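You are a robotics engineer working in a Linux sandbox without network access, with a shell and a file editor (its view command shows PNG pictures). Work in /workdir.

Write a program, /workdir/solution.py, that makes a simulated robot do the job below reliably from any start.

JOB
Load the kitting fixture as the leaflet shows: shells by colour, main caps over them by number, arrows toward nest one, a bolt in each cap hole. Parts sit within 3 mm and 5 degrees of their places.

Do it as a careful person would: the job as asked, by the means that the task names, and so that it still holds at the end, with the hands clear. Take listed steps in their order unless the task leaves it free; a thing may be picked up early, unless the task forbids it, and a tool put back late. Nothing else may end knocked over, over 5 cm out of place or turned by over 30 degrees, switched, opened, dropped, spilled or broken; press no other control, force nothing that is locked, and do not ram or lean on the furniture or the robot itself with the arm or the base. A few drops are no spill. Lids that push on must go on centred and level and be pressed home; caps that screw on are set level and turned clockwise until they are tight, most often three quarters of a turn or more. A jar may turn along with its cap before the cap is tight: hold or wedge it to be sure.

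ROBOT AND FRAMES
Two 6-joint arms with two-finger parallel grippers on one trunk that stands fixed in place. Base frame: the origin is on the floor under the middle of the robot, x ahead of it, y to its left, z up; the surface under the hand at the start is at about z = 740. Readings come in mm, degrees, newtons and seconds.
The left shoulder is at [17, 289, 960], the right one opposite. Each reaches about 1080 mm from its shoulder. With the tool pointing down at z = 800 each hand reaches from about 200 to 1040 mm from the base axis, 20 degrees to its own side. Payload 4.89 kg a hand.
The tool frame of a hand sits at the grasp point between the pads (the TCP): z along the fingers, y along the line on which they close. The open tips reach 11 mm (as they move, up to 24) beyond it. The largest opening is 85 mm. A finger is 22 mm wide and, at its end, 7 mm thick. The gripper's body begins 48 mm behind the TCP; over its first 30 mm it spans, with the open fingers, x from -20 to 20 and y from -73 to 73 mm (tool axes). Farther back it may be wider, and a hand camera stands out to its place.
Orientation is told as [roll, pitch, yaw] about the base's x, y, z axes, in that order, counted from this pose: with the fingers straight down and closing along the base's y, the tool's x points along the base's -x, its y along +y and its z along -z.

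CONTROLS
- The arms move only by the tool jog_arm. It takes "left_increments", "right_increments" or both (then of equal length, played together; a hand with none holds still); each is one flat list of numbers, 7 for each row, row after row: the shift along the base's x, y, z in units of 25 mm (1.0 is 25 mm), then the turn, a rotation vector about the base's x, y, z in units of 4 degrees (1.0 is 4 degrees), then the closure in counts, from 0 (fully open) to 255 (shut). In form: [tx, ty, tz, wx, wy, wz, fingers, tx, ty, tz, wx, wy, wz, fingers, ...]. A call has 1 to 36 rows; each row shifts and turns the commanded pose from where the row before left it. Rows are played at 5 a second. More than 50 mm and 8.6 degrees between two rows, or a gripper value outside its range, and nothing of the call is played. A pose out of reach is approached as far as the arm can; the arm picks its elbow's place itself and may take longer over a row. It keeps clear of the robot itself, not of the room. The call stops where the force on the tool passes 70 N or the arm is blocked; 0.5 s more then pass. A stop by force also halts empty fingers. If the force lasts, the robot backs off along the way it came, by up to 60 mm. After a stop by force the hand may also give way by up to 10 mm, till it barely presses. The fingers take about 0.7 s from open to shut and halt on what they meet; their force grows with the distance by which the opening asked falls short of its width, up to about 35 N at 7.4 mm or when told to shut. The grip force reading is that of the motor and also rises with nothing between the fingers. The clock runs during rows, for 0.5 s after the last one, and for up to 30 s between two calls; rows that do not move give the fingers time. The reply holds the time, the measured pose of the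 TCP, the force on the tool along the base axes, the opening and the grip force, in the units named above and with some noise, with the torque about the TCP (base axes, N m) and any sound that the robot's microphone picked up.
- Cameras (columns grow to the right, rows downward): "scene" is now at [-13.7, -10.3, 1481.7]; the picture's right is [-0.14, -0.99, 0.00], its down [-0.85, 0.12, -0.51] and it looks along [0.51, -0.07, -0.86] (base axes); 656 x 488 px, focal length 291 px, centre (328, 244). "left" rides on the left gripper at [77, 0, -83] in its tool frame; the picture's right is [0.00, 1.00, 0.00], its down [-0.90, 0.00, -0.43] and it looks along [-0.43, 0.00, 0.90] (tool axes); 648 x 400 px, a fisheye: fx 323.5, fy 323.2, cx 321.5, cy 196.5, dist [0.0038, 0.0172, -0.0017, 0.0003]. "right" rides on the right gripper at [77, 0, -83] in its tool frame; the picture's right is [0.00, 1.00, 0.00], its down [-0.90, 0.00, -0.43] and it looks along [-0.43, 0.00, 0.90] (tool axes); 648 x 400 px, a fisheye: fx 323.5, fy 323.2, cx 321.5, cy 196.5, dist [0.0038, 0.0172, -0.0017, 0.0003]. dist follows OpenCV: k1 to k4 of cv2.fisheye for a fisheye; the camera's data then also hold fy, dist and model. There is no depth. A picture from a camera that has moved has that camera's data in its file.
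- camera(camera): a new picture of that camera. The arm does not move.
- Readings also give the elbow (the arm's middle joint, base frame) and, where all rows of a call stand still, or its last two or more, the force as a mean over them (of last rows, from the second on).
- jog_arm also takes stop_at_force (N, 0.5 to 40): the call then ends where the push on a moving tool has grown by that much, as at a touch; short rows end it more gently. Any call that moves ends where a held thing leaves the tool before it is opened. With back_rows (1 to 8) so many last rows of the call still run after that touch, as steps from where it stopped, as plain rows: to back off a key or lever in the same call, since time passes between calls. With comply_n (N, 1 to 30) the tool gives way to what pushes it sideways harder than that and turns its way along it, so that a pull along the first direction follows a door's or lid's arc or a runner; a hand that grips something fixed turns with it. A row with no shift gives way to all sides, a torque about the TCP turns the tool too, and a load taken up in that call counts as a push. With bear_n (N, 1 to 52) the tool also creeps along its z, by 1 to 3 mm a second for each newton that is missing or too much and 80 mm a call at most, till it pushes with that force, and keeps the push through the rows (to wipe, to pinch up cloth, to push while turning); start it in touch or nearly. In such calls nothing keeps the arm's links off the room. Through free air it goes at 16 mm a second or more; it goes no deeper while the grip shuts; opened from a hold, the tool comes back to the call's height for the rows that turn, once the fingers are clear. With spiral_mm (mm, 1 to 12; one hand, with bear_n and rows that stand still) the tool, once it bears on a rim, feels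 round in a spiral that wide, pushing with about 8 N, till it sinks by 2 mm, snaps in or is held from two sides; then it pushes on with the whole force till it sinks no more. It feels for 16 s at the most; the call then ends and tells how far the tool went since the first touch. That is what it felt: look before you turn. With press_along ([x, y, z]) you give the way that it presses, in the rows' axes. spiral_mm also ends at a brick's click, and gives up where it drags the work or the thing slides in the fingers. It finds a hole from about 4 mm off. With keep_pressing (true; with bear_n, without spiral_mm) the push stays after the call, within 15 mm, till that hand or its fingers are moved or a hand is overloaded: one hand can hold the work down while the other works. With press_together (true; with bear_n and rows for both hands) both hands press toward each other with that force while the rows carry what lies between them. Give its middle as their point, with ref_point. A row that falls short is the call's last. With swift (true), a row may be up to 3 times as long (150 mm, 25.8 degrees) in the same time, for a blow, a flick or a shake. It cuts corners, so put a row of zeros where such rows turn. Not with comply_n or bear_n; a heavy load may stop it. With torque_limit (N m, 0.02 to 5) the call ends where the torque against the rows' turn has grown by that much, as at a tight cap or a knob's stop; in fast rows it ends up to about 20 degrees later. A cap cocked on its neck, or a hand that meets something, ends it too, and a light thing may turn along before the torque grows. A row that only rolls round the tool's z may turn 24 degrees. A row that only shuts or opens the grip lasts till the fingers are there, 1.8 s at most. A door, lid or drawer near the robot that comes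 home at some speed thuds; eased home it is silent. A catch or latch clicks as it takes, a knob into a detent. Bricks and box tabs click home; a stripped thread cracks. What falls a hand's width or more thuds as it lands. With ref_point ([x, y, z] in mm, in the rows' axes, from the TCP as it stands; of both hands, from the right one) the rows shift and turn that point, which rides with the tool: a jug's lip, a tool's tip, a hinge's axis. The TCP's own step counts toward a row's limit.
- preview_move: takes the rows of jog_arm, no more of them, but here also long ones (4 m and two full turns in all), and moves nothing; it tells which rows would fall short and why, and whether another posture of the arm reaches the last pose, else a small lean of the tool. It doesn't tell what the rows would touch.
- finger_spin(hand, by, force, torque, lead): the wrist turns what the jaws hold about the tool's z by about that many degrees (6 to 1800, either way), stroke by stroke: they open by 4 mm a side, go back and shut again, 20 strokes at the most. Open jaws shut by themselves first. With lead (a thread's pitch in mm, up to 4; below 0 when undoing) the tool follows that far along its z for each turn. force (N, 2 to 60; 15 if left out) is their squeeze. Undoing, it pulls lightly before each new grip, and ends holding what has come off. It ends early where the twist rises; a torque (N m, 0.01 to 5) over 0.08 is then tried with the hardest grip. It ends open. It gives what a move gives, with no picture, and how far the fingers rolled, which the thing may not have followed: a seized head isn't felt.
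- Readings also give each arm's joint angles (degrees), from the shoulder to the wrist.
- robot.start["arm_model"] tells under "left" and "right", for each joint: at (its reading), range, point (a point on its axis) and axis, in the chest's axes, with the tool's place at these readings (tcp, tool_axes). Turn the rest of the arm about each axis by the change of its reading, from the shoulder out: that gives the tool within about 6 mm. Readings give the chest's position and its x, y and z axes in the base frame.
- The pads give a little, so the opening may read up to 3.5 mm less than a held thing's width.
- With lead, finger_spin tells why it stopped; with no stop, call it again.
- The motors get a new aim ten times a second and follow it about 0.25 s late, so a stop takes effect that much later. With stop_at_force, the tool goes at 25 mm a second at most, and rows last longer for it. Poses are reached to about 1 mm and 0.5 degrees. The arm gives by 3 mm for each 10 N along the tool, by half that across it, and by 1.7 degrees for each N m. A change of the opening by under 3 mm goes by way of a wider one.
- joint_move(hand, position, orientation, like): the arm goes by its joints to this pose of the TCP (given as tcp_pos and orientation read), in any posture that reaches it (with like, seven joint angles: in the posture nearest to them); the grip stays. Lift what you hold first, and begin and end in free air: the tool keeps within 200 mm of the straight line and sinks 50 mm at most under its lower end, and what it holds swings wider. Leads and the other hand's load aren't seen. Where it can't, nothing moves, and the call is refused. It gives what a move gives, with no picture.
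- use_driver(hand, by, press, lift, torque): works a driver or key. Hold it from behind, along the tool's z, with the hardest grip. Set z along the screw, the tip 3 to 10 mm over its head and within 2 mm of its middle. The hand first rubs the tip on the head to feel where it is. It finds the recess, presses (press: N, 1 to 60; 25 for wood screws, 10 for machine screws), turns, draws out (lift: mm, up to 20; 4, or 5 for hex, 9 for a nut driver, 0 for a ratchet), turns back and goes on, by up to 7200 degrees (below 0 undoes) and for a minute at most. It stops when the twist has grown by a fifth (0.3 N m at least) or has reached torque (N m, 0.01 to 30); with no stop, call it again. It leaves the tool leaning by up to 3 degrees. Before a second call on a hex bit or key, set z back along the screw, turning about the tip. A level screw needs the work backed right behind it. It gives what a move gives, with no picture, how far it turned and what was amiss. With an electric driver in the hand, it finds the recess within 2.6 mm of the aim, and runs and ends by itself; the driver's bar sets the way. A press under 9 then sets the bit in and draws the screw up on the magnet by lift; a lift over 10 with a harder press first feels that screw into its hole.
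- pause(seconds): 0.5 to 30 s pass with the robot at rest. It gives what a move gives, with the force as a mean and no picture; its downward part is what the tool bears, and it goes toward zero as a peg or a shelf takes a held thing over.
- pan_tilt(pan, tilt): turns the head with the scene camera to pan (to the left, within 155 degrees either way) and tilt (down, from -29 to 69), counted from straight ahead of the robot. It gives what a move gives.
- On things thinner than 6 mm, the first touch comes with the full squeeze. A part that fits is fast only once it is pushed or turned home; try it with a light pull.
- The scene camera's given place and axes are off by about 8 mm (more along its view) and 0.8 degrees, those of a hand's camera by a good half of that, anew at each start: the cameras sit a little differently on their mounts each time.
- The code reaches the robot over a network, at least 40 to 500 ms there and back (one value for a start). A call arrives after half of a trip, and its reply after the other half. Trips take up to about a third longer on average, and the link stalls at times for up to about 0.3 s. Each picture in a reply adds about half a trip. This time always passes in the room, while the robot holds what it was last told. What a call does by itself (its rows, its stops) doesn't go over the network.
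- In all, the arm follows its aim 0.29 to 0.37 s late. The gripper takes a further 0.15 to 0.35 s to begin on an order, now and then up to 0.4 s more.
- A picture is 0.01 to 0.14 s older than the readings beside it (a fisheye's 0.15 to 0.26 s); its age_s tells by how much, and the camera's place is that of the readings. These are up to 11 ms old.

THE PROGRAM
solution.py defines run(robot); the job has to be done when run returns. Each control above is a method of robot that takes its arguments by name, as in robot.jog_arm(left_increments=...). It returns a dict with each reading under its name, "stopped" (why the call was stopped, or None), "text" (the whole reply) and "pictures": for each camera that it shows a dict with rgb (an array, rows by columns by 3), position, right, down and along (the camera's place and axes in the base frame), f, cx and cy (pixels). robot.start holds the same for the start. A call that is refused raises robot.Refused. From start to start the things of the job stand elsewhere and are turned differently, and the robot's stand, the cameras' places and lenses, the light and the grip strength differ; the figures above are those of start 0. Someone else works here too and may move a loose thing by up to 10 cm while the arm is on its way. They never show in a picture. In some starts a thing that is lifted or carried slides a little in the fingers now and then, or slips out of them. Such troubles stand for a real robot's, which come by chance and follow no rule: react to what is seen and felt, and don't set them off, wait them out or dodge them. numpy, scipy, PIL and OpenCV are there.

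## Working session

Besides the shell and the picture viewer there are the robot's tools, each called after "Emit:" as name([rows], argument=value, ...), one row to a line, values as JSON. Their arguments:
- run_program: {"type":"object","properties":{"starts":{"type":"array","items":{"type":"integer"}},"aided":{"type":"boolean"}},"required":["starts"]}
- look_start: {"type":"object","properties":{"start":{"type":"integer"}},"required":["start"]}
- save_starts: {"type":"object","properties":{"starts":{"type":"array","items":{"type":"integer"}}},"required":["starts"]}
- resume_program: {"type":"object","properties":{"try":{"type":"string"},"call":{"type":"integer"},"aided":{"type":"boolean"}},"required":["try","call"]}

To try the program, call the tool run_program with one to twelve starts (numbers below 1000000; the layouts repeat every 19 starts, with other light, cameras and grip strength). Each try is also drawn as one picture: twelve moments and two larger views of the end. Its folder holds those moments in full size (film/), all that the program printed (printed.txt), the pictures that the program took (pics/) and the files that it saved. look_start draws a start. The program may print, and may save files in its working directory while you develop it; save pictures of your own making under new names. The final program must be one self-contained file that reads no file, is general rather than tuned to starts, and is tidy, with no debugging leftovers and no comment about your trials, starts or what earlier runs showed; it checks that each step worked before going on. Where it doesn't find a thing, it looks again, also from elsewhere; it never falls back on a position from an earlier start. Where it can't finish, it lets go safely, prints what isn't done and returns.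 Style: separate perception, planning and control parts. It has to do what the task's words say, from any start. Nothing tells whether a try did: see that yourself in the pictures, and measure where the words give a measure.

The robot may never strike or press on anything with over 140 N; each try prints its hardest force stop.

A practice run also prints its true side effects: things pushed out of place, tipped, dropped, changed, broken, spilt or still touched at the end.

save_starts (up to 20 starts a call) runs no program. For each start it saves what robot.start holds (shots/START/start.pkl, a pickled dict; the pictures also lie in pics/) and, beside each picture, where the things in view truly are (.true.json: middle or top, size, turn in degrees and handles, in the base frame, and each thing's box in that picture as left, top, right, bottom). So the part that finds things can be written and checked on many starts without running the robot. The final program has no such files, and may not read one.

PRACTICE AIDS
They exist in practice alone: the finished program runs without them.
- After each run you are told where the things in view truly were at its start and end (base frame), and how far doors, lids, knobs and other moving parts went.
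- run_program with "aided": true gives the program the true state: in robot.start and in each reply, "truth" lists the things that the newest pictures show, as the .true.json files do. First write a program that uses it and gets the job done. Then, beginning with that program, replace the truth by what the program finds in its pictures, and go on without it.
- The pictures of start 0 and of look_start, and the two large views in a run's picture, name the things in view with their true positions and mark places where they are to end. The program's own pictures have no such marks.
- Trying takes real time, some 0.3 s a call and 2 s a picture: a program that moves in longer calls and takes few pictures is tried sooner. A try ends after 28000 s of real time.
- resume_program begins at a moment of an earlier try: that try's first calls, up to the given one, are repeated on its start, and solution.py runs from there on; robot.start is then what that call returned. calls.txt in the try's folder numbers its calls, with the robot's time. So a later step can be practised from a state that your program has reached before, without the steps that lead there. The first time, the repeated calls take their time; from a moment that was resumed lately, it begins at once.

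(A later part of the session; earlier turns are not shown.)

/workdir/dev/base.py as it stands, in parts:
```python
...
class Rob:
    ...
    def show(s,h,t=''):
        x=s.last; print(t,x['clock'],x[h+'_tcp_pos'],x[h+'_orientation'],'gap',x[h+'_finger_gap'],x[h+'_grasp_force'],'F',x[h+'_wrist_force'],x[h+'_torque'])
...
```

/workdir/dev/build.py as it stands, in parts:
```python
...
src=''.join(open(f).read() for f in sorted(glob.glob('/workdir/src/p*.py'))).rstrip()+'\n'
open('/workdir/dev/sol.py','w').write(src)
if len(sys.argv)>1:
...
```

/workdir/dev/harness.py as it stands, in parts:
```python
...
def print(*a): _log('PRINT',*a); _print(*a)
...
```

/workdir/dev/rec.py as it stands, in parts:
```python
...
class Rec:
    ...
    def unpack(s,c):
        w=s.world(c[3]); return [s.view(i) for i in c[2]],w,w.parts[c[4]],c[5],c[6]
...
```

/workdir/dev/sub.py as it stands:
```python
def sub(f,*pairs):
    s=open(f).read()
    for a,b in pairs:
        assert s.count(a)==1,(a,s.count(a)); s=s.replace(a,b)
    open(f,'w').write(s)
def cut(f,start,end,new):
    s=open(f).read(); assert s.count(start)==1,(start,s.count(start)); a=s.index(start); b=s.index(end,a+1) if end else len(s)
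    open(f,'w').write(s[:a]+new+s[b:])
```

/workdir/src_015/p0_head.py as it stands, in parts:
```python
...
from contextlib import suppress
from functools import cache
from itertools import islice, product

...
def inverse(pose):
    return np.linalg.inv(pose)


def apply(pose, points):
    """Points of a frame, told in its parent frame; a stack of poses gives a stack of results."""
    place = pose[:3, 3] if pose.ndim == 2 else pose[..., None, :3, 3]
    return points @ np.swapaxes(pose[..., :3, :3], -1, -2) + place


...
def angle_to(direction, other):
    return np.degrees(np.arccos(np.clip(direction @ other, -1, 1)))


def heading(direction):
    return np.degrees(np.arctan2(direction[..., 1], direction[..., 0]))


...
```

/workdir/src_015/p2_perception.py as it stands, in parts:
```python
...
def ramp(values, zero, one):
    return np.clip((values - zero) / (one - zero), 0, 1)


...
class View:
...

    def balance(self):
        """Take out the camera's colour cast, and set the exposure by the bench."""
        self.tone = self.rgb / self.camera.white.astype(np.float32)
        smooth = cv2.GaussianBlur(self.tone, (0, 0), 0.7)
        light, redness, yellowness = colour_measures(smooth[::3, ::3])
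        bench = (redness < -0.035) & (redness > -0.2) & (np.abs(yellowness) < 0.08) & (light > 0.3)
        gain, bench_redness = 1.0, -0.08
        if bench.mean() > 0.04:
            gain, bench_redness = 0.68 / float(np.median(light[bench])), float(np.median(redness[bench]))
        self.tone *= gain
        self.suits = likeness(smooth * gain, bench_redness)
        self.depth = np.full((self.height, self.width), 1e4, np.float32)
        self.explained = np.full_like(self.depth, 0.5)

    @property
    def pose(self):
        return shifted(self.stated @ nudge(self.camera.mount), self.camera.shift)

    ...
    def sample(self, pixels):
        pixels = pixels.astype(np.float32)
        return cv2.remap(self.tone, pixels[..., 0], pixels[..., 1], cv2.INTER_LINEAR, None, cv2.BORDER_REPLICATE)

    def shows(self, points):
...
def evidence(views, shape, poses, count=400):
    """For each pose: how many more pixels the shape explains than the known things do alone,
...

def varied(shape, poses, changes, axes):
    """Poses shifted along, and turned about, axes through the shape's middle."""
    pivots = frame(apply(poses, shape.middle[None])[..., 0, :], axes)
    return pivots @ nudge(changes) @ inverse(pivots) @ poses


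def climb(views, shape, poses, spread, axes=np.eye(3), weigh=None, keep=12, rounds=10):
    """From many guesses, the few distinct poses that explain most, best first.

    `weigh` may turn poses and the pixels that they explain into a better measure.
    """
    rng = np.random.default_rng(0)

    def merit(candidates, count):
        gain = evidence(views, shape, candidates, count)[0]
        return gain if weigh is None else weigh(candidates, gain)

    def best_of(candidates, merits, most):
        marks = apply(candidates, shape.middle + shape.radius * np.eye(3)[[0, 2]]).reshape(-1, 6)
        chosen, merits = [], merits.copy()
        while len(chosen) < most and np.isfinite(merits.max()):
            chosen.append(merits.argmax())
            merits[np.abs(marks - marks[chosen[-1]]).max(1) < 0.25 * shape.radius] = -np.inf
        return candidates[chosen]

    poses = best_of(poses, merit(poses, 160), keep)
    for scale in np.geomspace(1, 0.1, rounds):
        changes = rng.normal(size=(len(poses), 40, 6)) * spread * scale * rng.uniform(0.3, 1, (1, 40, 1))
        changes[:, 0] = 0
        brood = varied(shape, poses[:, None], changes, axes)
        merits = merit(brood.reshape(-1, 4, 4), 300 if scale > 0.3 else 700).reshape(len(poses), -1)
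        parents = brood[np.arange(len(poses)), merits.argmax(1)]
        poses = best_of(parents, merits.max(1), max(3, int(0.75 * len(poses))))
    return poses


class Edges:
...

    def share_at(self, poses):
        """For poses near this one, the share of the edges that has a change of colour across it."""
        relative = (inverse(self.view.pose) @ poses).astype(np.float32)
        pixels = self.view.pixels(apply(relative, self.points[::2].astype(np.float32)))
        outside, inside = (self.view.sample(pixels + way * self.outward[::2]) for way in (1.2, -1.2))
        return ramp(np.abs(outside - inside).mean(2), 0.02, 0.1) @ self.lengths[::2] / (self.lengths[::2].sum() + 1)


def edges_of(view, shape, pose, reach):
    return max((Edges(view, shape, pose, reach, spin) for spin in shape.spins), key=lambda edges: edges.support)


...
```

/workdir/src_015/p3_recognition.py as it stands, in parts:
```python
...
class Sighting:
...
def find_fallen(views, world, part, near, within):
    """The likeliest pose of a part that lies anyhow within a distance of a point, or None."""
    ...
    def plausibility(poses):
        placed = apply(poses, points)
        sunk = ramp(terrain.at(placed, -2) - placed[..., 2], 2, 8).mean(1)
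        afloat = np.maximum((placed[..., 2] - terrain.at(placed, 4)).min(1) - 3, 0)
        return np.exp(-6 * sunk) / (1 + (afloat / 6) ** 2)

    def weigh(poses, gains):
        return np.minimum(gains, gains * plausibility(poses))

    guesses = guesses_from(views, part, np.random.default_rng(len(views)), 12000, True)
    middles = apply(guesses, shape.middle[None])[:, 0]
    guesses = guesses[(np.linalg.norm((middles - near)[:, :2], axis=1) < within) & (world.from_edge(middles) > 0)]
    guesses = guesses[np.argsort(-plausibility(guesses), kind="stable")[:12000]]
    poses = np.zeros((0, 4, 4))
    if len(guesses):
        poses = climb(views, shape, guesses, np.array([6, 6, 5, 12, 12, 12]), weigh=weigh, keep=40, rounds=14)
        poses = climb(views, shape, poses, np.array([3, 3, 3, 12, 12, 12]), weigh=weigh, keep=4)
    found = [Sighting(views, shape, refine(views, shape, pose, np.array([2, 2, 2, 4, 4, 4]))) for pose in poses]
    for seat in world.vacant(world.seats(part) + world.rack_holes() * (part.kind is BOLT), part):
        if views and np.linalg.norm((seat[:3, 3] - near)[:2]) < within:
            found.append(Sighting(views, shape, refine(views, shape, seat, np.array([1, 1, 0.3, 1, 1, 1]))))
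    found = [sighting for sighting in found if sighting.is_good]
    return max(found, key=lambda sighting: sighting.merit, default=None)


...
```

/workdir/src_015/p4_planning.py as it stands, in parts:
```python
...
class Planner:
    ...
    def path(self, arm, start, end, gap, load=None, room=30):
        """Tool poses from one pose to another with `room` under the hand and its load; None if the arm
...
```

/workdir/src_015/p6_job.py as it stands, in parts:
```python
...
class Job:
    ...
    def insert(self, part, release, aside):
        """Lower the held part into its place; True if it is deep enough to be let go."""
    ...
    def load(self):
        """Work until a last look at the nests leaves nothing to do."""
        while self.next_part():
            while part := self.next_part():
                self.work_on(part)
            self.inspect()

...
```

```bash
cd /workdir; cat > dev/k3.py <<'EOF'
# benchmark of find_fallen on recorded situations: k3.py part/of [filter]
from rec import *
import pickle,time,sol
cases=pickle.load(open('dev/fallen.pkl','rb'))
a,b=map(int,sys.argv[1].split('/')); flt=sys.argv[2] if len(sys.argv)>2 else 'True'
r=None; n=ok=0; t0=time.process_time()
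for j,c in enumerate(cases):
    if j%b!=a or not eval(flt,dict(c,j=j)): continue
    if r is None or r.name!=c['run']: r=Rec(c['run'])
    vs,w,p,args,T=r.unpack(r.calls[c['i']]); args=args[:2]
    s=find_fallen(vs,w,p,*args)
    msg='None'; good=False
    if s:
        m=apply(s.pose,p.shape.middle); tilt=angle_to(s.pose[:3,2],Z)
        msg='%s tilt %.0f s%.2f a%.2f e%.2f n%d'%(m.round(1),tilt,s.suits,s.adds,s.traced,s.area)
        good=any(np.linalg.norm(m-t[0])<3.5 and abs(tilt-t[2])<7 for t in c['truth']) if c['truth'] else s.traced>.6
    n+=1; ok+=good
    if not good or len(sys.argv)>3: print(j,c['run'],c['kind'],c['within'],c['views'][0],msg,c['truth'][:2],flush=True)
print('ok',ok,'of',n,'cpu %.0f'%(time.process_time()-t0))
EOF
export OMP_NUM_THREADS=1 OPENBLAS_NUM_THREADS=1; (python dev/k3.py 0/2 'within<300' > v/k0.txt & python dev/k3.py 1/2 'within<300' > v/k1.txt; wait); cat v/k0.txt v/k1.txt | sort -n
```

```text
0 012_start0 shell 260 63 None []
ok 93 of 114 cpu 238
ok 93 of 115 cpu 245
1 012_start0 shell 60 66 None []
2 012_start0 shell 260 69 None [([485.0, -193.0, 787.0], 90.0, 0)]
3 012_start0 shell 60 72 None []
4 012_start0 shell 60 82 None [([485.0, -193.0, 787.0], 90.0, 0)]
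7 012_start3 shell 260 70 None [([585.0, 7.0, 787.0], 90.0, 0)]
8 012_start3 shell 60 73 None []
9 012_start3 shell 60 79 None []
12 012_start5 shell 260 71 None [([585.0, -143.0, 787.0], 90.0, 0)]
13 012_start5 shell 60 74 None []
14 012_start5 shell 60 80 None [([585.0, -143.0, 787.0], 90.0, 0)]
17 013_start0 bolt 260 119 [476.5  67.4 801. ] tilt 98 s0.97 a0.15 e0.40 n2339 [([478.0, 88.0, 844.0], 75.0, 61)]
18 013_start0 bolt 60 122 None [([478.0, 88.0, 844.0], 75.0, 61)]
27 014_start4 bolt 260 127 [ 541.2 -143.5  820.5] tilt 0 s0.94 a-0.03 e0.59 n3331 []
33 014_start6 bolt 260 132 [ 491.3 -191.8  820.7] tilt 1 s0.97 a-0.00 e0.52 n3252 []
47 014_start7 bolt 260 196 None []
48 014_start7 bolt 150 199 None []
49 014_start7 bolt 60 203 None []
51 014_start7 bolt 260 257 [491.6 -43.4 820.7] tilt 0 s0.92 a-0.07 e0.49 n3661 []
54 014_start8 bolt 60 93 [ 536.8 -228.4  773.7] tilt 124 s0.85 a0.31 e0.45 n6583 [([532.0, -236.0, 766.0], -43.0, 60)]
60 014_start8 bolt 60 144 None []
62 014_start8 bolt 260 166 [573.2 172.4 822.6] tilt 20 s0.86 a0.15 e0.51 n4656 [([577.0, 185.0, 820.0], -21.0, 0)]
63 014_start8 bolt 60 169 [579.9 197.  823.5] tilt 20 s0.81 a0.17 e0.41 n9299 [([577.0, 185.0, 820.0], -21.0, 0)]
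64 015_start10 shell 260 49 None []
65 015_start10 shell 150 52 None []
67 015_start10 shell 60 62 None []
118 015_start13 cap 260 106 None [([394.0, 171.0, 760.0], 21.0, 90), ([393.0, 211.0, 785.0], -54.0, 18)]
119 015_start13 cap 150 109 None [([394.0, 171.0, 760.0], 21.0, 90), ([393.0, 211.0, 785.0], -54.0, 18)]
121 015_start13 cap 60 119 None [([394.0, 171.0, 760.0], 21.0, 90), ([393.0, 211.0, 785.0], -54.0, 18)]
155 015_start16 shell 60 160 [489.  -95.8 765.3] tilt 176 s1.00 a0.43 e0.34 n7267 [([488.0, -95.0, 767.0], 97.0, 169)]
156 015_start16 shell 150 175 None [([488.0, -95.0, 767.0], 97.0, 169)]
164 015_start16 bolt 260 381 None [([534.0, -264.0, 797.0], 24.0, 25)]
179 015_start18 shell 260 53 [341.6 -22.7 752.1] tilt 177 s0.95 a0.52 e0.76 n2638 [([342.0, -25.0, 753.0], -22.0, 169)]
201 015_start22 bolt 260 329 None [([296.0, -103.0, 8.0], 48.0, 86)]
202 015_start22 bolt 150 332 None []
204 015_start22 bolt 60 367 None []
218 015_start9 bolt 60 167 None [([633.0, -5.0, 762.0], -86.0, 86)]
223 015_start9 bolt 60 303 [641.7   4.3 759.2] tilt 84 s0.98 a0.59 e0.40 n5457 [([632.0, 5.0, 762.0], -95.0, 86)]
225 015_start9 bolt 260 386 None [([708.0, -13.0, 759.0], -86.0, 90), ([616.0, -102.0, 762.0], 82.0, 86)]
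228 015_start9 bolt 60 436 [640.7 -89.  763. ] tilt 101 s0.93 a0.51 e0.33 n5925 [([612.0, -92.0, 762.0], -75.0, 86), ([644.0, -104.0, 762.0], 94.0, 86)]
230 015_start9 bolt 260 445 None [([612.0, -92.0, 762.0], -75.0, 86), ([644.0, -104.0, 762.0], 94.0, 86)]
231 015_start9 bolt 150 448 [612.1 -91.2 792.4] tilt 41 s0.93 a0.49 e0.33 n10868 [([612.0, -92.0, 762.0], -75.0, 86), ([644.0, -104.0, 762.0], 94.0, 86)]
234 015_start9 bolt 60 560 [ 627.  -271.9  804.3] tilt 27 s0.82 a0.21 e0.39 n9074 [([624.0, -289.0, 800.0], 38.0, 0)]
```

```bash
cd /workdir; cat dev/sub.py; cat > /tmp/e1.py <<'EOF'
import sys; sys.path.insert(0,'/workdir/dev')
from sub import *
sub('src/p0_head.py',("from functools import cache\n","from functools import cache, cached_property\n"))
sub('src/p2_perception.py',
("""        self.tone = self.rgb / self.camera.white.astype(np.float32)
        smooth = cv2.GaussianBlur(self.tone, (0, 0), 0.7)
""","""        smooth = cv2.GaussianBlur(self.rgb / self.camera.white.astype(np.float32), (0, 0), 0.7)
"""),
("""        self.tone *= gain
""","""        self.gains = np.float32(gain / self.camera.white)
"""),
("""        self.explained = np.full_like(self.depth, 0.5)

""","""        self.explained = np.full(self.depth.shape, 0.5, np.float16)

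    @cached_property
    def creases(self):
        \"\"\"For each of eight directions, how clearly an edge that runs that way passes near each pixel (0 to 255).\"\"\"
        smooth = cv2.GaussianBlur(self.rgb * self.gains, (0, 0), 0.7)
        slopes = np.array([cv2.Sobel(smooth, -1, *order, scale=3 / 8) for order in ((1, 0), (0, 1))])
        strongest = np.linalg.norm(slopes, axis=0).argmax(2)
        slopes = np.take_along_axis(slopes, strongest[None, ..., None], 3)[..., 0]
        strength, way = ramp(np.linalg.norm(slopes, axis=0), 0.03, 0.15), np.arctan2(slopes[0], -slopes[1])
        layers = (strength * ramp(np.abs(np.cos(way - k * np.pi / 8)), 0.82, 0.96) for k in range(8))
        return np.array([cv2.GaussianBlur(np.uint8(255 * layer), (0, 0), 1) for layer in layers])

"""),
("""        return cv2.remap(self.tone, pixels[..., 0], pixels[..., 1], cv2.INTER_LINEAR, None, cv2.BORDER_REPLICATE)
""","""        return self.gains * cv2.remap(self.rgb, pixels, None, cv2.INTER_LINEAR, None, cv2.BORDER_REPLICATE)
"""),
("""def varied(shape""",'''def outline_share(views, shape, poses):
    """For each pose, roughly which share of the shape's edges the pictures show."""
    points, ways, normals, beyond, lengths = (np.float32(values[::3]) for values in (
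        shape.edge_points, shape.edge_ways, shape.edge_normals, shape.edge_beyond, shape.edge_lengths))
    met, seen = np.zeros((2, len(poses)))
    for view in views:
        relative = (inverse(view.pose) @ poses).astype(np.float32)
        eyes = inverse(relative)[:, :3, 3]
        facing, behind = (eyes @ sides.T > (points * sides).sum(1) for sides in (normals, beyond))
        rows, columns = np.nonzero(facing & ~behind)
        axes = relative[rows, :3, :3]
        local = np.einsum("nij,nj->ni", axes, points[columns]) + relative[rows, :3, 3]
        pixels = view.pixels(local)
        runs = view.pixels(local + np.einsum("nij,nj->ni", axes, ways[columns])) - pixels
        cells, inside = view.cells(pixels)
        inside &= np.linalg.norm(local, axis=1) < view.depth.take(cells) + 8
        weights = inside * np.linalg.norm(runs, axis=1) * lengths[columns]
        layers = np.rint(heading(runs) / 22.5).astype(np.int32) % 8
        met += np.bincount(rows, weights * view.creases.take(layers * view.depth.size + cells), len(poses))
        seen += np.bincount(rows, weights, len(poses))
    return met / (seen + 1) / 255


def varied(shape'''),
('''def climb(views, shape, poses, spread, axes=np.eye(3), weigh=None, keep=12, rounds=10):
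    """From many guesses, the few distinct poses that explain most, best first.

    `weigh` may turn poses and the pixels that they explain into a better measure.
    """
    rng = np.random.default_rng(0)

    def merit(candidates, count):
        gain = evidence(views, shape, candidates, count)[0]
        return gain if weigh is None else weigh(candidates, gain)
''','''def climb(views, shape, poses, spread, axes=np.eye(3), keep=12, rounds=10, by_edges=0, plausibility=None):
    """From many guesses, the few distinct poses that explain most, best first.

    `by_edges` is the weight of their edges beside their areas; `plausibility` rates poses from 0 to 1.
    """
    rng = np.random.default_rng(0)

    def merit(candidates, count, edge_weight=0):
        gain, _, area, _ = evidence(views, shape, candidates, count)
        if edge_weight:
            gain += edge_weight * area * (outline_share(views, shape, candidates) - 0.35)
        return gain if plausibility is None else np.minimum(gain, gain * plausibility(candidates))
'''),
("300 if scale > 0.3 else 700)","300 if scale > 0.3 else 700, by_edges)"),
("""def balance(self):""","""def balance(self):"""),
)
cut('src/p2_perception.py',"    def share_at(self, poses):","def edges_of(","\n")
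sub('src/p3_recognition.py',
("""    def weigh(poses, gains):
        return np.minimum(gains, gains * plausibility(poses))

""",""),
("""        poses = climb(views, shape, guesses, np.array([6, 6, 5, 12, 12, 12]), weigh=weigh, keep=40, rounds=14)
        poses = climb(views, shape, poses, np.array([3, 3, 3, 12, 12, 12]), weigh=weigh, keep=4)
""","""        poses = climb(views, shape, guesses, np.array([6, 6, 5, 12, 12, 12]), keep=40, rounds=14, by_edges=1.5, plausibility=plausibility)
        poses = climb(views, shape, poses, np.array([3, 3, 3, 12, 12, 12]), keep=4, by_edges=1.5, plausibility=plausibility)
"""))
EOF
python /tmp/e1.py; grep -n "def errors" -A8 src/p2_perception.py; python dev/build.py
export OMP_NUM_THREADS=1 OPENBLAS_NUM_THREADS=1; F='j in (17,18,54,62,63,64,65,67,118,119,121,155,156,164,179,218,223,225,228,230,231,234)'; (python dev/k3.py 0/2 "$F" v > v/k0.txt & python dev/k3.py 1/2 "$F" v > v/k1.txt; wait); cat v/k0.txt v/k1.txt | sort -n
```

```text
def sub(f,*pairs):
    s=open(f).read()
    for a,b in pairs:
        assert s.count(a)==1,(a,s.count(a)); s=s.replace(a,b)
    open(f,'w').write(s)
def cut(f,start,end,new):
    s=open(f).read(); assert s.count(start)==1,(start,s.count(start)); a=s.index(start); b=s.index(end,a+1) if end else len(s)
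    open(f,'w').write(s[:a]+new+s[b:])
321:    def errors(self, pose):
322-        return np.einsum("ij,ij->i", self.view.project(apply(pose, self.points)) - self.pixels, self.outward)
323-
324-
325-def edges_of(view, shape, pose, reach):
326-    return max((Edges(view, shape, pose, reach, spin) for spin in shape.spins), key=lambda edges: edges.support)
327-
328-
329-def fit_edges(errors_of, values, spread, weights, tolerance):
--
351:        def errors_of(values):
352-            guess, blur_growth = varied(shape, expected, values[:6], axes), values[6]
353-            return np.concatenate([e.errors(guess) for e in edges]) + blur_growth
354-
355-        weights = np.concatenate([e.weights for e in edges])
356-        change = fit_edges(errors_of, change, np.r_[spread, 0.3], weights, 0.7 * reach)
357-    return varied(shape, expected, change[:6], axes)
358-
359-Traceback (most recent call last):
  File "/workdir/dev/k3.py", line 11, in <module>
    s=find_fallen(vs,w,p,*args)
  File "/workdir/dev/sol.py", line 1194, in find_fallen
    guesses = guesses_from(views, part, np.random.default_rng(len(views)), 12000, True)
  File "/workdir/dev/sol.py", line 1152, in guesses_from
    rows, columns = np.nonzero(cv2.erode(odd, np.ones((2, 2), np.uint8)) > 0.25)
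                               ~~~~~~~~~^^^^^^^^^^^^^^^^^^^^^^^^^^^^^^^^
cv2.error: OpenCV(4.12.0) /io/opencv/modules/imgproc/src/morph.simd.hpp:756: error: (-213:The function/feature is not implemented) Unsupported data type (=7) in function 'getMorphologyRowFilter'

Traceback (most recent call last):
  File "/workdir/dev/k3.py", line 11, in <module>
    s=find_fallen(vs,w,p,*args)
  File "/workdir/dev/sol.py", line 1194, in find_fallen
    guesses = guesses_from(views, part, np.random.default_rng(len(views)), 12000, True)
  File "/workdir/dev/sol.py", line 1152, in guesses_from
    rows, columns = np.nonzero(cv2.erode(odd, np.ones((2, 2), np.uint8)) > 0.25)
                               ~~~~~~~~~^^^^^^^^^^^^^^^^^^^^^^^^^^^^^^^^
cv2.error: OpenCV(4.12.0) /io/opencv/modules/imgproc/src/morph.simd.hpp:756: error: (-213:The function/feature is not implemented) Unsupported data type (=7) in function 'getMorphologyRowFilter'
```

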